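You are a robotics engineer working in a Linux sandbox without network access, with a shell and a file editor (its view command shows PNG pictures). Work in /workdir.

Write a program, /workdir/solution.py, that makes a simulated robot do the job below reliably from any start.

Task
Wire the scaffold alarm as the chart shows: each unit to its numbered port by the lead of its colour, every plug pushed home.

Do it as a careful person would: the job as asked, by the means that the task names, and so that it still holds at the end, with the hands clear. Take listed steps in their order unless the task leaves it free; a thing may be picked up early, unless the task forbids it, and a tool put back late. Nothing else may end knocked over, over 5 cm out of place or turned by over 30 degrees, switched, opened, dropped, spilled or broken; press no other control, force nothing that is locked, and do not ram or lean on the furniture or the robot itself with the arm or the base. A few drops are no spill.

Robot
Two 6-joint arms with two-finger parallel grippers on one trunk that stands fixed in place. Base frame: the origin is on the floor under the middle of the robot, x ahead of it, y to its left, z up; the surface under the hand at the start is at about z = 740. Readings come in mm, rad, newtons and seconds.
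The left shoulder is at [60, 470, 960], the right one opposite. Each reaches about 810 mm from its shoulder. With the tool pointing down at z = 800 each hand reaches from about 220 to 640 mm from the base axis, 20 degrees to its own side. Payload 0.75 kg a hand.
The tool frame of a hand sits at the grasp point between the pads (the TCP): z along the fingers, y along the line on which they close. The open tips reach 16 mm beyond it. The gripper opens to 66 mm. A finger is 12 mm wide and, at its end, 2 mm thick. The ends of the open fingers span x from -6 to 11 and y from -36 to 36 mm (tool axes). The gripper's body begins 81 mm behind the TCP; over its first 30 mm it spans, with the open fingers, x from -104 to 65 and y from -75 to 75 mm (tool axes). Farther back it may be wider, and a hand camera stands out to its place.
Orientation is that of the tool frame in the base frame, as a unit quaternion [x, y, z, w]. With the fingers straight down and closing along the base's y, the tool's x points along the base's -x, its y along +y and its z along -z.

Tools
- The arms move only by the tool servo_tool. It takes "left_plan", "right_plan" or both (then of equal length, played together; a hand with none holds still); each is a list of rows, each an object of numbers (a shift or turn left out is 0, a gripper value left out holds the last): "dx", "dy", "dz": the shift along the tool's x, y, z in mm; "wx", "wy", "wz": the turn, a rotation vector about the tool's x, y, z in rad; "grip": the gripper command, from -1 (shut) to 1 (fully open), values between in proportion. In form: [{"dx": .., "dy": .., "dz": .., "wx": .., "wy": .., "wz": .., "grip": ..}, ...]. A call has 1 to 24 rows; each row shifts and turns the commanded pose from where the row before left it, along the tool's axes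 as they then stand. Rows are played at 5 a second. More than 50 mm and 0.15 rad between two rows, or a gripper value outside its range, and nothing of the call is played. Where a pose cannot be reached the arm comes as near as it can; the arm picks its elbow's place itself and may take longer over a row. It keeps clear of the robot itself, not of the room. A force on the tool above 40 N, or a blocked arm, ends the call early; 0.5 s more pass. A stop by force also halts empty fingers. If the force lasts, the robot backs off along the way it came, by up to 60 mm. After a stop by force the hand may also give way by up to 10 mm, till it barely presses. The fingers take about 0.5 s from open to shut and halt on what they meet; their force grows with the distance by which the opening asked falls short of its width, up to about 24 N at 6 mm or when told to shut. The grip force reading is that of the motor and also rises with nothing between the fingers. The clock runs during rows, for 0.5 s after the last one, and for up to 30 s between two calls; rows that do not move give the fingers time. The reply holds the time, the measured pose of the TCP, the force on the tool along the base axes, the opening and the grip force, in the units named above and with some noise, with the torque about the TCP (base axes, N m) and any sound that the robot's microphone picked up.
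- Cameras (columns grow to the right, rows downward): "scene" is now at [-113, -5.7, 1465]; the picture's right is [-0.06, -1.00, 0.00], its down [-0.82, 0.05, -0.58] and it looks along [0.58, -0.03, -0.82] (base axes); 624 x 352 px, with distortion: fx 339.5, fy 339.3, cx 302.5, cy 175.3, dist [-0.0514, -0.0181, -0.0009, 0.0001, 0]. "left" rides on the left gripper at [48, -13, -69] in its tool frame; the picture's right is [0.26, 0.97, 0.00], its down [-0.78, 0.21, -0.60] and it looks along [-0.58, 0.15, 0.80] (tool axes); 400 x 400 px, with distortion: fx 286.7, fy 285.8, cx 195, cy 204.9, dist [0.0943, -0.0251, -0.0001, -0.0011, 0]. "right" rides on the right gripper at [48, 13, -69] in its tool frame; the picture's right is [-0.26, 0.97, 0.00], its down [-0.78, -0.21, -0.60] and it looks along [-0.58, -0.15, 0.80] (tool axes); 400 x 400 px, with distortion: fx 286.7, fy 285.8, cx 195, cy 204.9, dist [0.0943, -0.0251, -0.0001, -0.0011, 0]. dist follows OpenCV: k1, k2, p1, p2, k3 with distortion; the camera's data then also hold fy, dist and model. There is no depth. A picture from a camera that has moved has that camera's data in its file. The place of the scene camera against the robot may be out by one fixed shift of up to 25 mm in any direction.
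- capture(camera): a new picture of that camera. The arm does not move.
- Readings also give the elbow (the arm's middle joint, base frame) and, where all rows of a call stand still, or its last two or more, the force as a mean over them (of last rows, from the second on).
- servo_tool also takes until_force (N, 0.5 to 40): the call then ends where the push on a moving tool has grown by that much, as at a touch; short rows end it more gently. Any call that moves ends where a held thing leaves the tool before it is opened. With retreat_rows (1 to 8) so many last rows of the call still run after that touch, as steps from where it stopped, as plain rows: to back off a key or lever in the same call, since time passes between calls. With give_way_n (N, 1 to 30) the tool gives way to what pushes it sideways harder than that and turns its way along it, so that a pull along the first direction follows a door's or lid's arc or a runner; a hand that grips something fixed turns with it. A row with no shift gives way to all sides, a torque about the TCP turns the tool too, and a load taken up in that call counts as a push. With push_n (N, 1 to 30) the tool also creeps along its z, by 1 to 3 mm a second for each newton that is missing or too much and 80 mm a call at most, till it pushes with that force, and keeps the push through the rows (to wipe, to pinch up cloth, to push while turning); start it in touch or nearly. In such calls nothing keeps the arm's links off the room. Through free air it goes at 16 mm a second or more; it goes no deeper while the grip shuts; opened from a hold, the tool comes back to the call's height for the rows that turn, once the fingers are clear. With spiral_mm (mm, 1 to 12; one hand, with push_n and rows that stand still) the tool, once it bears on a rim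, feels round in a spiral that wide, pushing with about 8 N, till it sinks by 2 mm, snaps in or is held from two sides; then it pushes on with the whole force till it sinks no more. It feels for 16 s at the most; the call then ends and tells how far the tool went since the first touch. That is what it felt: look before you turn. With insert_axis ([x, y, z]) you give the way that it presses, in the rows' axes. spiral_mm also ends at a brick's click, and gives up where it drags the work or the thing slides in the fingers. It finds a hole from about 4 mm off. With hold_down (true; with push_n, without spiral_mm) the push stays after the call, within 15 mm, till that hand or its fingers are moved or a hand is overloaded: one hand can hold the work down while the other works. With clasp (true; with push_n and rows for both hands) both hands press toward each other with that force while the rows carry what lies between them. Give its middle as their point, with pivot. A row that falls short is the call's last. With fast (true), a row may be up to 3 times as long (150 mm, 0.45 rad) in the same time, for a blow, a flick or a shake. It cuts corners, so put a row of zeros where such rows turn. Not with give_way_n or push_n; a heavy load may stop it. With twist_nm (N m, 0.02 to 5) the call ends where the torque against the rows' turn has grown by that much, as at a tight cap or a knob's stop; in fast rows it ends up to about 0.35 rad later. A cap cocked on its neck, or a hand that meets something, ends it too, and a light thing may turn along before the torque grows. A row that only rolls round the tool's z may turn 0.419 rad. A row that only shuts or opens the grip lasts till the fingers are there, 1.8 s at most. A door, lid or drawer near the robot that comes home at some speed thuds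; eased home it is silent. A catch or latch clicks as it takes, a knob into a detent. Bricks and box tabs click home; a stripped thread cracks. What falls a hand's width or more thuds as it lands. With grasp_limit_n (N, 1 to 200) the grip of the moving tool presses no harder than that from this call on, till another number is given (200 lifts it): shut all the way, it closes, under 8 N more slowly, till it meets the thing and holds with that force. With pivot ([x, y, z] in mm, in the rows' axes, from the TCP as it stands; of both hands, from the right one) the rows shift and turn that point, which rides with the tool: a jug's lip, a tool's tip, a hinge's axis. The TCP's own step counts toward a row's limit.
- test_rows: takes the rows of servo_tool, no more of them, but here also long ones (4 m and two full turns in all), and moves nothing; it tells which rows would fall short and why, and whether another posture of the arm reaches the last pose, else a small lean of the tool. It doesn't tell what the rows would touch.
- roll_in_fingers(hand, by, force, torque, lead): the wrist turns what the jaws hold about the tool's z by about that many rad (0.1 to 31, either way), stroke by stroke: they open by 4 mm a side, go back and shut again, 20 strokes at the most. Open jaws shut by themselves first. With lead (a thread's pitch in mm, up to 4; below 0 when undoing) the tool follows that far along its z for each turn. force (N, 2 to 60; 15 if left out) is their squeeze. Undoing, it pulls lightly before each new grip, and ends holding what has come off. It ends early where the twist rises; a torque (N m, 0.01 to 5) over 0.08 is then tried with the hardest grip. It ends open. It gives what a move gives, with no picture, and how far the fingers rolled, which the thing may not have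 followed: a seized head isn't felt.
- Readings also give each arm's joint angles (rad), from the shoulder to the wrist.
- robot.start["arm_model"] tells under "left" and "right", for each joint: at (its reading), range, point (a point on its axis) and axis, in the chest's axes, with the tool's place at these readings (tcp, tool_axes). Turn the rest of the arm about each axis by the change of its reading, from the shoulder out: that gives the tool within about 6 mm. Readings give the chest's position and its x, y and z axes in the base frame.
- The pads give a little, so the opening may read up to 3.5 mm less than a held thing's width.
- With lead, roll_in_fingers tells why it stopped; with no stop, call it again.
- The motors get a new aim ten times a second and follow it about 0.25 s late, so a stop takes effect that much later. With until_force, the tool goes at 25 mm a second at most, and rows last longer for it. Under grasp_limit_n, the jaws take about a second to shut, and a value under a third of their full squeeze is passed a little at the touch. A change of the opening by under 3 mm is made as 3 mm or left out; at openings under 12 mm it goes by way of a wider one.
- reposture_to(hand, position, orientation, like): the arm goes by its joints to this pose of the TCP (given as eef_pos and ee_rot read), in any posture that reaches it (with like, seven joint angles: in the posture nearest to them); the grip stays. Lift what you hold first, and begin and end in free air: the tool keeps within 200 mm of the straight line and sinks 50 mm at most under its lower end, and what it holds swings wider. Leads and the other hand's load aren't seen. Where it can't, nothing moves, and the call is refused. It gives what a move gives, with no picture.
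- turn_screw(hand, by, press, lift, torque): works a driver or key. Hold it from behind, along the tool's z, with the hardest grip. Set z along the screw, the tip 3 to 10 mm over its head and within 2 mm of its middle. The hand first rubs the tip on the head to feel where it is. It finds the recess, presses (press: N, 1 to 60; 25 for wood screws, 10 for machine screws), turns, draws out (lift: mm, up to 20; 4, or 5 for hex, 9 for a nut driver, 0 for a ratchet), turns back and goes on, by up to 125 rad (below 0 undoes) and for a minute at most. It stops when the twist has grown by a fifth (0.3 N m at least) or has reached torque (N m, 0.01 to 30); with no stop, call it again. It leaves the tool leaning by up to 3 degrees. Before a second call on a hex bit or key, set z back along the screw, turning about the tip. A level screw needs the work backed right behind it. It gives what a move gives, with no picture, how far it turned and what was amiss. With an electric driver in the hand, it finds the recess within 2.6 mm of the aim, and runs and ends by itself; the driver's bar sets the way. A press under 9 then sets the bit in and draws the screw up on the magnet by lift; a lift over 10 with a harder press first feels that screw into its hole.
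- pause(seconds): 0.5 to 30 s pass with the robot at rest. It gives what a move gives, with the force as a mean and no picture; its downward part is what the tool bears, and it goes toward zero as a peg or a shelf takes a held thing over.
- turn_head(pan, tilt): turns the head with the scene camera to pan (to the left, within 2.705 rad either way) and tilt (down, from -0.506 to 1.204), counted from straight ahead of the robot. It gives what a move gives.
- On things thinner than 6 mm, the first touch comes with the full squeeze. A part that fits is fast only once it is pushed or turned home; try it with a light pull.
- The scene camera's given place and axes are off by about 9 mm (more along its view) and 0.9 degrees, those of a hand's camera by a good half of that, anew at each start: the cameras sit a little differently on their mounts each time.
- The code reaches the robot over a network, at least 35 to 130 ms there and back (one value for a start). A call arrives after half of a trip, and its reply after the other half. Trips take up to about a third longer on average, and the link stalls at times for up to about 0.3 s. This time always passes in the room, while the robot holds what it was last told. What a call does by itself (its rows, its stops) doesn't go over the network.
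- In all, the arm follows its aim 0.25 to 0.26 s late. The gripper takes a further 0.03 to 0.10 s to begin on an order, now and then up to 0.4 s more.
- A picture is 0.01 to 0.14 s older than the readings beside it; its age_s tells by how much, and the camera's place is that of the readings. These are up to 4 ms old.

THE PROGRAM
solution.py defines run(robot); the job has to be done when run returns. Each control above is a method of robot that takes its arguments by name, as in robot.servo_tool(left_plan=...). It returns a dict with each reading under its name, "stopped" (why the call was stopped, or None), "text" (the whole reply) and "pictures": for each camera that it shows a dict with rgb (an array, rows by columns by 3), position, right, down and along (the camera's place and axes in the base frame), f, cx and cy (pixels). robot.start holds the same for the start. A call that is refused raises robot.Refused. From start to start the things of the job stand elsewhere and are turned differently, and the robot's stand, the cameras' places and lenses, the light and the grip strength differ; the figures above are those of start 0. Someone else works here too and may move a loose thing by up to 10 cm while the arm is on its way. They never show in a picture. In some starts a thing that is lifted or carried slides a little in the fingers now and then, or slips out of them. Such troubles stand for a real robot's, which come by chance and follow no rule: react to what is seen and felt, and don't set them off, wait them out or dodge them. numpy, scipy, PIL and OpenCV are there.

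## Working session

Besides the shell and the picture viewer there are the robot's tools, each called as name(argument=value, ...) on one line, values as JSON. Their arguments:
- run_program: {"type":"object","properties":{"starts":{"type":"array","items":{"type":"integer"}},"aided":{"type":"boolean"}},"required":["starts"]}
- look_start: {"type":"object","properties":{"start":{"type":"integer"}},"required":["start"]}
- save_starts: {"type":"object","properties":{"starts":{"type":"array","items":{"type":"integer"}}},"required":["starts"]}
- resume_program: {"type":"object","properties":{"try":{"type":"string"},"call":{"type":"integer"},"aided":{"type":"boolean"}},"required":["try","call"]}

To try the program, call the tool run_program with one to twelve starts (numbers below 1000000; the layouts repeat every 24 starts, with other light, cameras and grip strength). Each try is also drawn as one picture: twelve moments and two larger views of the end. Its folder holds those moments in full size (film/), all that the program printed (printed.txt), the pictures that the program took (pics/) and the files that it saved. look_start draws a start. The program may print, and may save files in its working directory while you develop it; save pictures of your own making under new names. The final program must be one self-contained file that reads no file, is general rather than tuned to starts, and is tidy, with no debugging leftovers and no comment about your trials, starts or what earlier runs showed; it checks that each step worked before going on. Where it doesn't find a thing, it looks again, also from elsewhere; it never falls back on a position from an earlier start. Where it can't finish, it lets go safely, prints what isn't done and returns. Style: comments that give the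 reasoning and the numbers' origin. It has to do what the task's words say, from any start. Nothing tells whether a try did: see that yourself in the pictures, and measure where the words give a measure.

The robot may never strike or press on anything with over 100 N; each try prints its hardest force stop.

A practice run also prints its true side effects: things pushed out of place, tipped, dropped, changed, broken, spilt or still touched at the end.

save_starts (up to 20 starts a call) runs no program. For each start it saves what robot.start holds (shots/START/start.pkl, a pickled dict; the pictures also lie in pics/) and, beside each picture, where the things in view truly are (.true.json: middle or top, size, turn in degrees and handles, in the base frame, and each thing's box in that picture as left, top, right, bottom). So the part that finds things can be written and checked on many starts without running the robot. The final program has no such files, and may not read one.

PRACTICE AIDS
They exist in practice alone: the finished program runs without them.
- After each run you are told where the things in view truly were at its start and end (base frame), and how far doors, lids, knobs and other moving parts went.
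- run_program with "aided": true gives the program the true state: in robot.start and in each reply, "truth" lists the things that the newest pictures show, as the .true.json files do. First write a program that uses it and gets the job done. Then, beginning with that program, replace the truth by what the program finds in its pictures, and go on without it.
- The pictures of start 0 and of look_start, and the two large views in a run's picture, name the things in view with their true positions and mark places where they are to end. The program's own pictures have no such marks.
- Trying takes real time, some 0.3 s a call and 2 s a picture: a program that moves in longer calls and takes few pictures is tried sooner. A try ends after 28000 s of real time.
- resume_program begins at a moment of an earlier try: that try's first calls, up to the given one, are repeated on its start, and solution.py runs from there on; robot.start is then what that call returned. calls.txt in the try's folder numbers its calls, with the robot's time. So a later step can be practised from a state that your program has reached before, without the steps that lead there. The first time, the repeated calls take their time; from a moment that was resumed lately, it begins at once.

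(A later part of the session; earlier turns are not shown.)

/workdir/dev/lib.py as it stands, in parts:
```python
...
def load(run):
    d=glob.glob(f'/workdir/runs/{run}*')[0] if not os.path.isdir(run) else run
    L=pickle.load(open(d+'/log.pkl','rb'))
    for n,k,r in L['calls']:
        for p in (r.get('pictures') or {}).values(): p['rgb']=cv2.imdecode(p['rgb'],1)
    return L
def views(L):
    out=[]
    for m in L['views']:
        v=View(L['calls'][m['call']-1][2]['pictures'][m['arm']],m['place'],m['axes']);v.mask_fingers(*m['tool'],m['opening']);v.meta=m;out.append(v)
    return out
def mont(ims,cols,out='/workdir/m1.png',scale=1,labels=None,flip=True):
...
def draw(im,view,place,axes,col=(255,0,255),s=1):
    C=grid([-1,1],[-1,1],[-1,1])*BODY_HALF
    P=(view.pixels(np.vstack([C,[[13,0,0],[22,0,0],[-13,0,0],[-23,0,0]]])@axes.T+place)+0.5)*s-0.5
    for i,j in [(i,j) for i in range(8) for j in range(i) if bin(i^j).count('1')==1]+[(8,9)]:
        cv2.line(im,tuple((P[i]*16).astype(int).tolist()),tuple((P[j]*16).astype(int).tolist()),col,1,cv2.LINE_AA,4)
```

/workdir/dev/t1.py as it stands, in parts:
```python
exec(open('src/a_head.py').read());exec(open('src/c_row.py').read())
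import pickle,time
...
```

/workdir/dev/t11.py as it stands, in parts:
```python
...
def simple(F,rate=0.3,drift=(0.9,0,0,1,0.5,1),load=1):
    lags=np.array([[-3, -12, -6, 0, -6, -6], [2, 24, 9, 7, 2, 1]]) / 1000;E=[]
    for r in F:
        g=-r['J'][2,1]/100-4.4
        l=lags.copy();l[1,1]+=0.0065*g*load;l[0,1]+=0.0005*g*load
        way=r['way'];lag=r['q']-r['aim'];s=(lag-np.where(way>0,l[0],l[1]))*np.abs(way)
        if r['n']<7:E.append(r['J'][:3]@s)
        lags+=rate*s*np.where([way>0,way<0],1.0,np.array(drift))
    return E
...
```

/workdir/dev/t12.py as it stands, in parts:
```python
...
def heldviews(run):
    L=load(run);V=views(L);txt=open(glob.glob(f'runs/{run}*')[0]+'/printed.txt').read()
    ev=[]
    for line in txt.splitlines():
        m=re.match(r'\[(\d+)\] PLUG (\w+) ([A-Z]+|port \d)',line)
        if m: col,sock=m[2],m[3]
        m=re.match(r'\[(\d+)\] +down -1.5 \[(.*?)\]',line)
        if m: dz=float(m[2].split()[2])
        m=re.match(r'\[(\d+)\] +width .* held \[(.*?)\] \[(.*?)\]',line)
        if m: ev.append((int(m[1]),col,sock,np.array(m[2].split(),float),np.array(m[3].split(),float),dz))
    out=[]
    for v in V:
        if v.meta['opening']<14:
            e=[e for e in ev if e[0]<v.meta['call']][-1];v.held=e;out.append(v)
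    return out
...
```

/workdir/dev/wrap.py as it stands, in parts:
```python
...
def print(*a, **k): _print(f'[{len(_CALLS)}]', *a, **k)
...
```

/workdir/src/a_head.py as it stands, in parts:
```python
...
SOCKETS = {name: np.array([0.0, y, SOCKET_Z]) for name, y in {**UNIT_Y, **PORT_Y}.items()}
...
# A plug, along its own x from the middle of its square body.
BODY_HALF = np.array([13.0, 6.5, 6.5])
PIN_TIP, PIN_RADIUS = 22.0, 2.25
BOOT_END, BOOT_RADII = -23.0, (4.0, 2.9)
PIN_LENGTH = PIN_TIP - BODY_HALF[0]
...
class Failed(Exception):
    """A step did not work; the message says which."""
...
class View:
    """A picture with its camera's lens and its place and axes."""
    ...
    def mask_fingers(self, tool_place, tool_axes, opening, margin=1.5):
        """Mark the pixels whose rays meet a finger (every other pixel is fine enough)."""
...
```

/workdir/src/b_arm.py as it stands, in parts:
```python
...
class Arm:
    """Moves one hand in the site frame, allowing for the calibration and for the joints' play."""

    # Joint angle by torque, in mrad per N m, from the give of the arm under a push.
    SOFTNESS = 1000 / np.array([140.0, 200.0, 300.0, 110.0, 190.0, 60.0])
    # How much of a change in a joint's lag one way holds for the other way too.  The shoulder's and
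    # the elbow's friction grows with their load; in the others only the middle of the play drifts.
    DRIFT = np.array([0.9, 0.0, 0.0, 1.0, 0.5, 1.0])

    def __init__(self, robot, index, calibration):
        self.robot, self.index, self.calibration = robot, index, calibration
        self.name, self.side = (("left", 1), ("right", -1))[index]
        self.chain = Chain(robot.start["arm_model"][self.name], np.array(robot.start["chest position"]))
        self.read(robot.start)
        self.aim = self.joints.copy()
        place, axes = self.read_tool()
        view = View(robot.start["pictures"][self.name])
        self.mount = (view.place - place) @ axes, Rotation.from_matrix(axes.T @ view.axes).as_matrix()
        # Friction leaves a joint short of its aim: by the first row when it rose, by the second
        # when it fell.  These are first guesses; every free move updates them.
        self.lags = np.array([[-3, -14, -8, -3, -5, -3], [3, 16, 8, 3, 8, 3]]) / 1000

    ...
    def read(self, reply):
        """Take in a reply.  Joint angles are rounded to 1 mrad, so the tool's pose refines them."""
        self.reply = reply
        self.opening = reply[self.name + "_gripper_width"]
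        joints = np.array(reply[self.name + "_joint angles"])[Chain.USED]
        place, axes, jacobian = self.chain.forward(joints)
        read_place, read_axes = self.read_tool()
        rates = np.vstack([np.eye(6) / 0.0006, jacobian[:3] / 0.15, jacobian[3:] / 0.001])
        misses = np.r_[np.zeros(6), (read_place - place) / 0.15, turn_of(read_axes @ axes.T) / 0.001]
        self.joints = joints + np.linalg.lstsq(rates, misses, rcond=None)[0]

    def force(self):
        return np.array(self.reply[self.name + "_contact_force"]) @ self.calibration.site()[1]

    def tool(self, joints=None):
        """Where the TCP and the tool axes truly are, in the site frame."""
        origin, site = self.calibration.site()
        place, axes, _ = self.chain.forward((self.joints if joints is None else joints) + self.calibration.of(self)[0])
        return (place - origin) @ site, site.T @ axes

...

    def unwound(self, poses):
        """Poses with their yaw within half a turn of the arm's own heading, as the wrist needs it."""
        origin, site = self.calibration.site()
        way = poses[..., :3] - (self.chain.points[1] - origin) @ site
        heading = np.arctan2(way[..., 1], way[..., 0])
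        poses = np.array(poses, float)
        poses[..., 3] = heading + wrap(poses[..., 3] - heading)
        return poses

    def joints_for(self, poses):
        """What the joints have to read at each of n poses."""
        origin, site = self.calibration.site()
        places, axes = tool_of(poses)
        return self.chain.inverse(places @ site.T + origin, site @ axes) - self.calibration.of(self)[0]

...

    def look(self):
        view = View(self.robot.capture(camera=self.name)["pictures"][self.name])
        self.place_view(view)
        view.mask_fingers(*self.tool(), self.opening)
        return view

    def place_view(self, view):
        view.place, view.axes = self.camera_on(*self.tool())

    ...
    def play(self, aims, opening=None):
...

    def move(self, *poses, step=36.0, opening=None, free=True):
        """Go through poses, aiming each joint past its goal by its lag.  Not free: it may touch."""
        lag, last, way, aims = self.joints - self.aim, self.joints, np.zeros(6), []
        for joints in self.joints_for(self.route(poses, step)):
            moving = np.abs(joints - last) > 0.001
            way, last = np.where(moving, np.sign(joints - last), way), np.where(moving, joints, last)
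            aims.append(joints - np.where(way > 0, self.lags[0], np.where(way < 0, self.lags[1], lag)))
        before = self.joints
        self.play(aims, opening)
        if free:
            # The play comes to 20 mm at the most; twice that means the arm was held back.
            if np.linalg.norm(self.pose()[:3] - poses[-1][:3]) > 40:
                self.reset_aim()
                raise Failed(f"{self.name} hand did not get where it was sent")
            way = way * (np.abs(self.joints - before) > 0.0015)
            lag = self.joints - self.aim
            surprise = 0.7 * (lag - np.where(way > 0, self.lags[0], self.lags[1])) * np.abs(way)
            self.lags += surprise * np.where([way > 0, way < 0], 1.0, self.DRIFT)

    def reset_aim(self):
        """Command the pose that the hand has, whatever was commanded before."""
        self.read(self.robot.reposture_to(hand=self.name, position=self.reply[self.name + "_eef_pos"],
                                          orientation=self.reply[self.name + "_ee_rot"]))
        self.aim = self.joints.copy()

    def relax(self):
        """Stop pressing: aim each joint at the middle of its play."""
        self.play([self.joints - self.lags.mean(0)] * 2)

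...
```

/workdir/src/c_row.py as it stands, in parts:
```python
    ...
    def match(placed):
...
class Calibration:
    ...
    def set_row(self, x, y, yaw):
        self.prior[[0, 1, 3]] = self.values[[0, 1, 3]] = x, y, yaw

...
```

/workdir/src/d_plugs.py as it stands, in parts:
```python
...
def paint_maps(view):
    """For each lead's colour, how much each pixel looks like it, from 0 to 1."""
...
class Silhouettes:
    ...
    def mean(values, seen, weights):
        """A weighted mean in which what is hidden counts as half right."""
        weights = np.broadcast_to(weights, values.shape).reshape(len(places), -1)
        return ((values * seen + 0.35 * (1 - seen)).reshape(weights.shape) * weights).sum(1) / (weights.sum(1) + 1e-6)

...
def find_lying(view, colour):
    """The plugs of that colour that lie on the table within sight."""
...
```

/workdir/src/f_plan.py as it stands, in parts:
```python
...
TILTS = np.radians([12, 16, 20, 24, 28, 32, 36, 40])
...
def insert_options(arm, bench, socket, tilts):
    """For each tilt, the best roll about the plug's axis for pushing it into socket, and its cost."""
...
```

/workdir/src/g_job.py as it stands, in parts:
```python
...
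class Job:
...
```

```bash
cd /workdir && ls runs/011_start39/pics | sed -n '9,30p' | tr '\n' ' '; ls runs/011_start39/pics | wc -l; cat > dev/t16.py <<'E'
exec(open('dev/lib.py').read())
L=load('012')
rows={0:(535,-86),1:(598,48),2:(479,-59),3:(516,33),4:(535,-45),5:(533,-39),6:(506,-64),7:(492,13),8:(569,-8),9:(500,2),10:(524,-115),11:(574,-44),12:(506,14),13:(557,0),14:(527,-11),15:(503,24),16:(564,-5),17:(490,48),18:(439,-124),19:(580,54),20:(563,42),21:(553,64),22:(465,89),23:(453,122)}
class Rb: start=L['start']
job=Job(Rb)
for k in (0,1,8,10,11,16,18,19,20,21,23):
    job.calibration.set_row(*rows[k],0);out=[]
    for nb in (0,1):
        o=''
        for s in SOCKETS:
            job.bench.seated=set(SOCKETS)-{s} if nb else set()
            c=[insert_options(a,job.bench,s,TILTS)[1] for a in job.arms]
            o+=' '+'/'.join(str(int(np.isfinite(x).sum())) for x in c)
        print(f'{k:2}',nb,o,rows[k])
E
python3 dev/t16.py
```

```text
007_left.json 007_left.png 010_left.json 010_left.png 012_left.json 012_left.png 015_left.json 015_left.png 017_left.json 017_left.png 019_left.json 019_left.png 022_left.json 022_left.png 024_left.json 024_left.png 027_left.json 027_left.png 029_left.json 029_left.png 032_left.json 032_left.png 358
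 0 0  7/0 6/0 7/0 7/0 0/7 0/7 0/7 0/7 6/6 6/6 6/6 2/6 0/6 0/6 0/6 0/6 (535, -86)
 0 1  7/0 6/0 7/0 7/0 0/7 0/7 0/7 0/7 6/0 6/5 0/6 0/6 0/6 0/6 0/6 0/6 (535, -86)
 1 0  7/0 6/0 7/0 7/0 0/7 0/7 0/7 0/7 6/0 6/0 6/0 6/0 6/0 2/5 0/6 0/6 (598, 48)
 1 1  7/0 6/0 7/0 7/0 0/7 0/7 0/7 0/7 6/0 6/0 6/0 5/0 2/0 0/0 0/3 0/6 (598, 48)
 8 0  7/0 6/0 7/0 7/0 0/7 0/7 0/7 0/7 6/0 6/0 6/0 6/6 6/6 0/6 0/6 0/6 (569, -8)
 8 1  7/0 6/0 7/0 7/0 0/7 0/7 0/7 0/7 6/0 6/0 6/0 3/0 0/5 0/6 0/6 0/6 (569, -8)
10 0  7/0 6/0 7/0 7/4 0/7 0/7 0/7 0/7 6/6 6/6 6/6 0/6 0/6 0/6 0/6 0/6 (524, -115)
10 1  7/0 6/0 7/0 7/3 0/7 0/7 0/7 0/7 6/5 3/6 0/6 0/6 0/6 0/6 0/6 0/6 (524, -115)
11 0  7/0 6/0 7/0 7/0 0/7 0/7 0/7 0/7 6/0 6/0 6/6 5/6 0/6 0/6 0/6 0/6 (574, -44)
11 1  7/0 6/0 7/0 7/0 0/7 0/7 0/7 0/7 6/0 6/0 2/0 0/4 0/6 0/6 0/6 0/6 (574, -44)
16 0  7/0 6/0 7/0 7/0 0/7 0/7 0/7 0/7 6/0 6/0 6/0 6/6 6/6 0/6 0/6 0/6 (564, -5)
16 1  7/0 6/0 7/0 7/0 0/7 0/7 0/7 0/7 6/0 6/0 6/0 4/0 0/5 0/6 0/6 0/6 (564, -5)
18 0  7/0 6/0 7/6 7/6 0/7 0/7 0/7 0/7 6/6 6/6 6/6 6/6 3/6 0/6 0/6 0/6 (439, -124)
18 1  7/0 6/0 7/6 7/6 0/7 0/7 0/7 0/7 6/6 6/6 6/6 0/6 0/6 0/6 0/6 0/6 (439, -124)
19 0  7/0 6/0 7/0 7/0 0/7 0/7 0/7 0/7 6/0 6/0 6/0 6/0 6/0 6/6 0/6 0/6 (580, 54)
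19 1  7/0 6/0 7/0 7/0 0/7 0/7 0/7 0/7 6/0 6/0 6/0 6/0 4/0 0/0 0/4 0/6 (580, 54)
20 0  7/0 6/0 7/0 7/0 0/7 0/7 0/7 0/7 6/0 6/0 6/0 6/0 6/6 6/6 0/6 0/6 (563, 42)
20 1  7/0 6/0 7/0 7/0 0/7 0/7 0/7 0/7 6/0 6/0 6/0 6/0 5/0 0/4 0/6 0/6 (563, 42)
21 0  7/0 6/0 7/0 7/0 0/7 0/7 0/7 0/7 6/0 6/0 6/0 6/0 6/5 6/6 6/6 1/6 (553, 64)
21 1  7/0 6/0 7/0 7/0 0/7 0/7 0/7 0/7 6/0 6/0 6/0 6/0 6/0 5/2 0/6 0/6 (553, 64)
23 0  7/0 5/0 7/0 6/0 6/7 2/7 0/7 0/7 6/0 6/0 6/0 6/1 6/6 6/6 6/6 6/6 (453, 122)
23 1  7/0 5/0 7/0 6/0 6/7 2/7 0/7 0/7 6/0 6/0 6/0 6/0 6/0 6/5 6/6 6/6 (453, 122)
```

```bash
cd /workdir
python3 - <<'E'
import re
s=open('src/a_head.py').read()
s=s.replace("BODY_HALF = np.array([13.0, 6.5, 6.5])","BODY_HALF = np.array([13.0, 6.2, 6.2])").replace("BOOT_END, BOOT_RADII = -23.0, (4.0, 2.9)","BOOT_END, BOOT_RADII = -23.0, (3.9, 2.9)")
s=s.replace("PIN_TIP, PIN_RADIUS = 22.0, 2.25","PIN_TIP = 22.0")
open('src/a_head.py','w').write(s)

s=open('src/b_arm.py').read()
s=s.replace("""    # How much of a change in a joint's lag one way holds for the other way too.  The shoulder's and
    # the elbow's friction grows with their load; in the others only the middle of the play drifts.
    DRIFT = np.array([0.9, 0.0, 0.0, 1.0, 0.5, 1.0])
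""","")
s=s.replace("""        self.read(robot.start)
        self.aim""","""        self.sounds = ""
        self.read(robot.start)
        self.aim""")
s=s.replace("np.array([[-3, -14, -8, -3, -5, -3], [3, 16, 8, 3, 8, 3]]) / 1000","np.array([[-3, -12, -6, 0, -6, -6], [2, 24, 9, 7, 2, 1]]) / 1000")
s=s.replace("""        self.reply = reply
""","""        self.reply = reply
        self.sounds += str(reply.get("heard") or "")
""")
s=s.replace("""    def force(self):""","""    def heard(self, sound):
        \"\"\"Whether that sound came since the last asking.\"\"\"
        came, self.sounds = sound in self.sounds, self.sounds.replace(sound, "")
        return came

    def force(self):""")
s=s.replace("""    def unwound(self, poses):
        \"\"\"Poses with their yaw within half a turn of the arm's own heading, as the wrist needs it.\"\"\"
        origin, site = self.calibration.site()
        way = poses[..., :3] - (self.chain.points[1] - origin) @ site
""","""    def from_shoulder(self, poses):
        origin, site = self.calibration.site()
        return poses[..., :2] - ((self.chain.points[1] - origin) @ site)[:2]

    def unwound(self, poses):
        \"\"\"Poses with their yaw within half a turn of the arm's own heading, as the wrist needs it.\"\"\"
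        way = self.from_shoulder(poses)
""")
a=s.index("    def move(self");b=s.index("    def reset_aim")
s=s[:a]+'''    def lags_at(self, pose):
        """The shoulder's friction grows with its load: by 6.5 mrad for each 100 mm of reach."""
        lags = self.lags.copy()
        lags[1, 1] += 6.5e-5 * (np.linalg.norm(self.from_shoulder(pose)) - 440)
        return lags

    def move(self, *poses, step=36.0, opening=None, free=True):
        """Go through poses, aiming each joint past its goal by its lag.  Not free: it may touch."""
        before = last = self.joints
        lag, way, aims = self.joints - self.aim, np.zeros(6), []
        route = self.route(poses, step)
        for pose, joints in zip(route, self.joints_for(route)):
            moving = np.abs(joints - last) > 0.001
            way, last = np.where(moving, np.sign(joints - last), way), np.where(moving, joints, last)
            rising, falling = self.lags_at(pose)
            aims.append(joints - np.where(way > 0, rising, np.where(way < 0, falling, lag)))
        self.play(aims, opening)
        if free:
            # Allowing for the play leaves 2 to 6 mm; much more means that the arm was held back.
            miss = np.linalg.norm(self.pose()[:3] - poses[-1][:3])
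            if miss > 30:
                self.reset_aim()
                raise Failed(f"the {self.name} hand did not get where it was sent")
            way = way * (np.abs(self.joints - before) > 0.0015) * (miss < 12)
            # One reading is noisy, and mostly it is the middle of the play that drifts, not its width.
            self.lags += 0.4 * (last - aims[-1] - (self.joints - self.aim)) * -np.abs(way) * np.where([way > 0, way < 0], 1.0, 0.9)

'''+s[b:]
s=s.replace("self.lags += 0.4 * (last - aims[-1] - (self.joints - self.aim)) * -np.abs(way) * np.where([way > 0, way < 0], 1.0, 0.9)",
"surprise = (self.joints - self.aim - np.where(way > 0, rising, falling)) * np.abs(way)\n            self.lags += 0.4 * surprise * np.where([way > 0, way < 0], 1.0, 0.9)")
s=s.replace("self.play([self.joints - self.lags.mean(0)] * 2)","self.play([self.joints - self.lags_at(self.pose()).mean(0)] * 2)")
s=s.replace('''    def look(self):
        view = View(self.robot.capture(camera=self.name)["pictures"][self.name])
        self.place_view(view)
        view.mask_fingers(*self.tool(), self.opening)''','''    def look(self, margin=1.5):
        view = View(self.robot.capture(camera=self.name)["pictures"][self.name])
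        self.place_view(view)
        view.mask_fingers(*self.tool(), self.opening, margin)''')
open('src/b_arm.py','w').write(s)
E
cat > dev/t17.py <<'E'
__name__='x'
exec(open('dev/lib.py').read())
import re
L=load('011');V=views(L);txt=open('runs/011_start39/printed.txt').read()
print(repr(L['calls'][352][2]['heard']),repr(L['calls'][351][2].get('heard')))
cs={}
for line in txt.splitlines():
    m=re.match(r'\[(\d+)\] PLUG (\w+) ',line)
    if m: col=m[2]
    m=re.match(r'\[(\d+)\] +seen \[(.*?)\]',line)
    if m: cs[int(m[1])]=(col,np.array(m[2].split(),float))
ims=[];lab=[]
for v in V:
    c=v.meta['call']
    if c in cs:
        col,p=cs[c];v.paint=paint_maps(v);f=min(find_lying(v,col),key=lambda q:np.linalg.norm(q.place-p),default=None)
        if f is None: print(c,col,None);continue
        print(c,col,f.place.round(1),(f.place-p).round(1),round(f.likeness,2),f.axes[2,:2])
        im=cv2.resize(np.clip(v.rgb,0,255).astype(np.uint8),None,fx=2,fy=2,interpolation=cv2.INTER_CUBIC)
        draw(im,v,f.place,f.axes,(0,255,255),2);ims.append(im[150:550,250:550]);lab.append(c)
mont(ims[:18],6,labels=lab)
E
python3 dev/t17.py
```

```text
'snap' None
51 purple [-46.9 -64.9   6.8] [ 0.1 -0.1  0.1] 0.86 [0.01 0.03]
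81 purple [ -62.9 -389.9    7.2] [ 0.  0. -0.] 0.83 [-0.05 -0.05]
109 black None
139 black [-135.  -418.3    6.9] [-1.3 -3.3 -1.8] 0.7 [-0.03 -0.03]
175 yellow [-115.9   19.6    6.6] [ 0.4  0.  -0.2] 0.78 [-0.01  0.01]
204 yellow [-197.  -332.7    7.2] [-0.1 -0.4 -0.4] 0.83 [-0.06  0.03]
235 green [-165.1   10.2    7. ] [-0.   0.2 -0.1] 0.86 [-0.05 -0.04]
243 green [-165.    10.2    7.1] [-0.1  0.3 -0.5] 0.86 [-0.06 -0.  ]
294 green [-163.9 -272.1    6.7] [ 0.  -0.4 -0.5] 0.82 [-0.04 -0.01]
332 orange [-80.   38.9   7.6] [ 0.1 -0.4 -0.1] 0.82 [-0.1   0.03]
368 orange [-68.8  71.9   7.6] [-0.7  0.4  0.5] 0.79 [-0.11 -0.03]
402 orange [-72.5  72.9   8. ] [ 0.2 -0.  -0.8] 0.82 [-0.15 -0.03]
445 blue [-221.    16.6    9.3] [0.  0.9 1.4] 0.86 [-0.22  0.01]
514 blue [-177.1  257.3    6.7] [-0.   0.3 -0.4] 0.89 [-0.02  0.  ]
543 white [-231.8  -70.     7.6] [ 0.  -0.2 -0.3] 0.75 [-0.12 -0.  ]
600 white [-238.6  296.3    7.6] [-0.2  0.8  0.4] 0.8 [-0.12 -0.  ]
648 red [-123.1   73.8    7.6] [-0.1 -1.1 -0.4] 0.63 [-0.07 -0.02]
686 red [-119.5  411.8    7.6] [ 0.1 -0.   0.2] 0.86 [-0.03  0.09]
```

View /workdir/m1.png

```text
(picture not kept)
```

```bash
cd /workdir && sed -n '/def lags_at/,$p' src/b_arm.py && grep -n "BODY_HALF =\|PIN_TIP =\|BOOT_END, " src/a_head.py && cat > dev/t18.py <<'E'
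exec(open('dev/lib.py').read())
L=load('011');V=views(L)
ims=[]
for v in V:
    if v.meta['call'] in (109,137,139,648):
        v.paint=paint_maps(v);col='black' if v.meta['call']<600 else 'red'
        ims+=[v.rgb[40:300,100:320],v.paint[col][40:300,100:320]*255]
mont(ims,4,scale=1.6)
E
python3 dev/t18.py
```

```text
    def lags_at(self, pose):
        """The shoulder's friction grows with its load: by 6.5 mrad for each 100 mm of reach."""
        lags = self.lags.copy()
        lags[1, 1] += 6.5e-5 * (np.linalg.norm(self.from_shoulder(pose)) - 440)
        return lags

    def move(self, *poses, step=36.0, opening=None, free=True):
        """Go through poses, aiming each joint past its goal by its lag.  Not free: it may touch."""
        before = last = self.joints
        lag, way, aims = self.joints - self.aim, np.zeros(6), []
        route = self.route(poses, step)
        for pose, joints in zip(route, self.joints_for(route)):
            moving = np.abs(joints - last) > 0.001
            way, last = np.where(moving, np.sign(joints - last), way), np.where(moving, joints, last)
            rising, falling = self.lags_at(pose)
            aims.append(joints - np.where(way > 0, rising, np.where(way < 0, falling, lag)))
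        self.play(aims, opening)
        if free:
            # Allowing for the play leaves 2 to 6 mm; much more means that the arm was held back.
            miss = np.linalg.norm(self.pose()[:3] - poses[-1][:3])
            if miss > 30:
                self.reset_aim()
                raise Failed(f"the {self.name} hand did not get where it was sent")
            way = way * (np.abs(self.joints - before) > 0.0015) * (miss < 12)
            # One reading is noisy, and mostly it is the middle of the play that drifts, not its width.
            surprise = (self.joints - self.aim - np.where(way > 0, rising, falling)) * np.abs(way)
            self.lags += 0.4 * surprise * np.where([way > 0, way < 0], 1.0, 0.9)

    def reset_aim(self):
        """Command the pose that the hand has, whatever was commanded before."""
        self.read(self.robot.reposture_to(hand=self.name, position=self.reply[self.name + "_eef_pos"],
                                          orientation=self.reply[self.name + "_ee_rot"]))
        self.aim = self.joints.copy()

    def relax(self):
        """Stop pressing: aim each joint at the middle of its play."""
        self.play([self.joints - self.lags_at(self.pose()).mean(0)] * 2)

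    def grip(self, opening):
        self.play([self.aim] * 3, opening)
34:BODY_HALF = np.array([13.0, 6.2, 6.2])
35:PIN_TIP = 22.0
36:BOOT_END, BOOT_RADII = -23.0, (3.9, 2.9)
```

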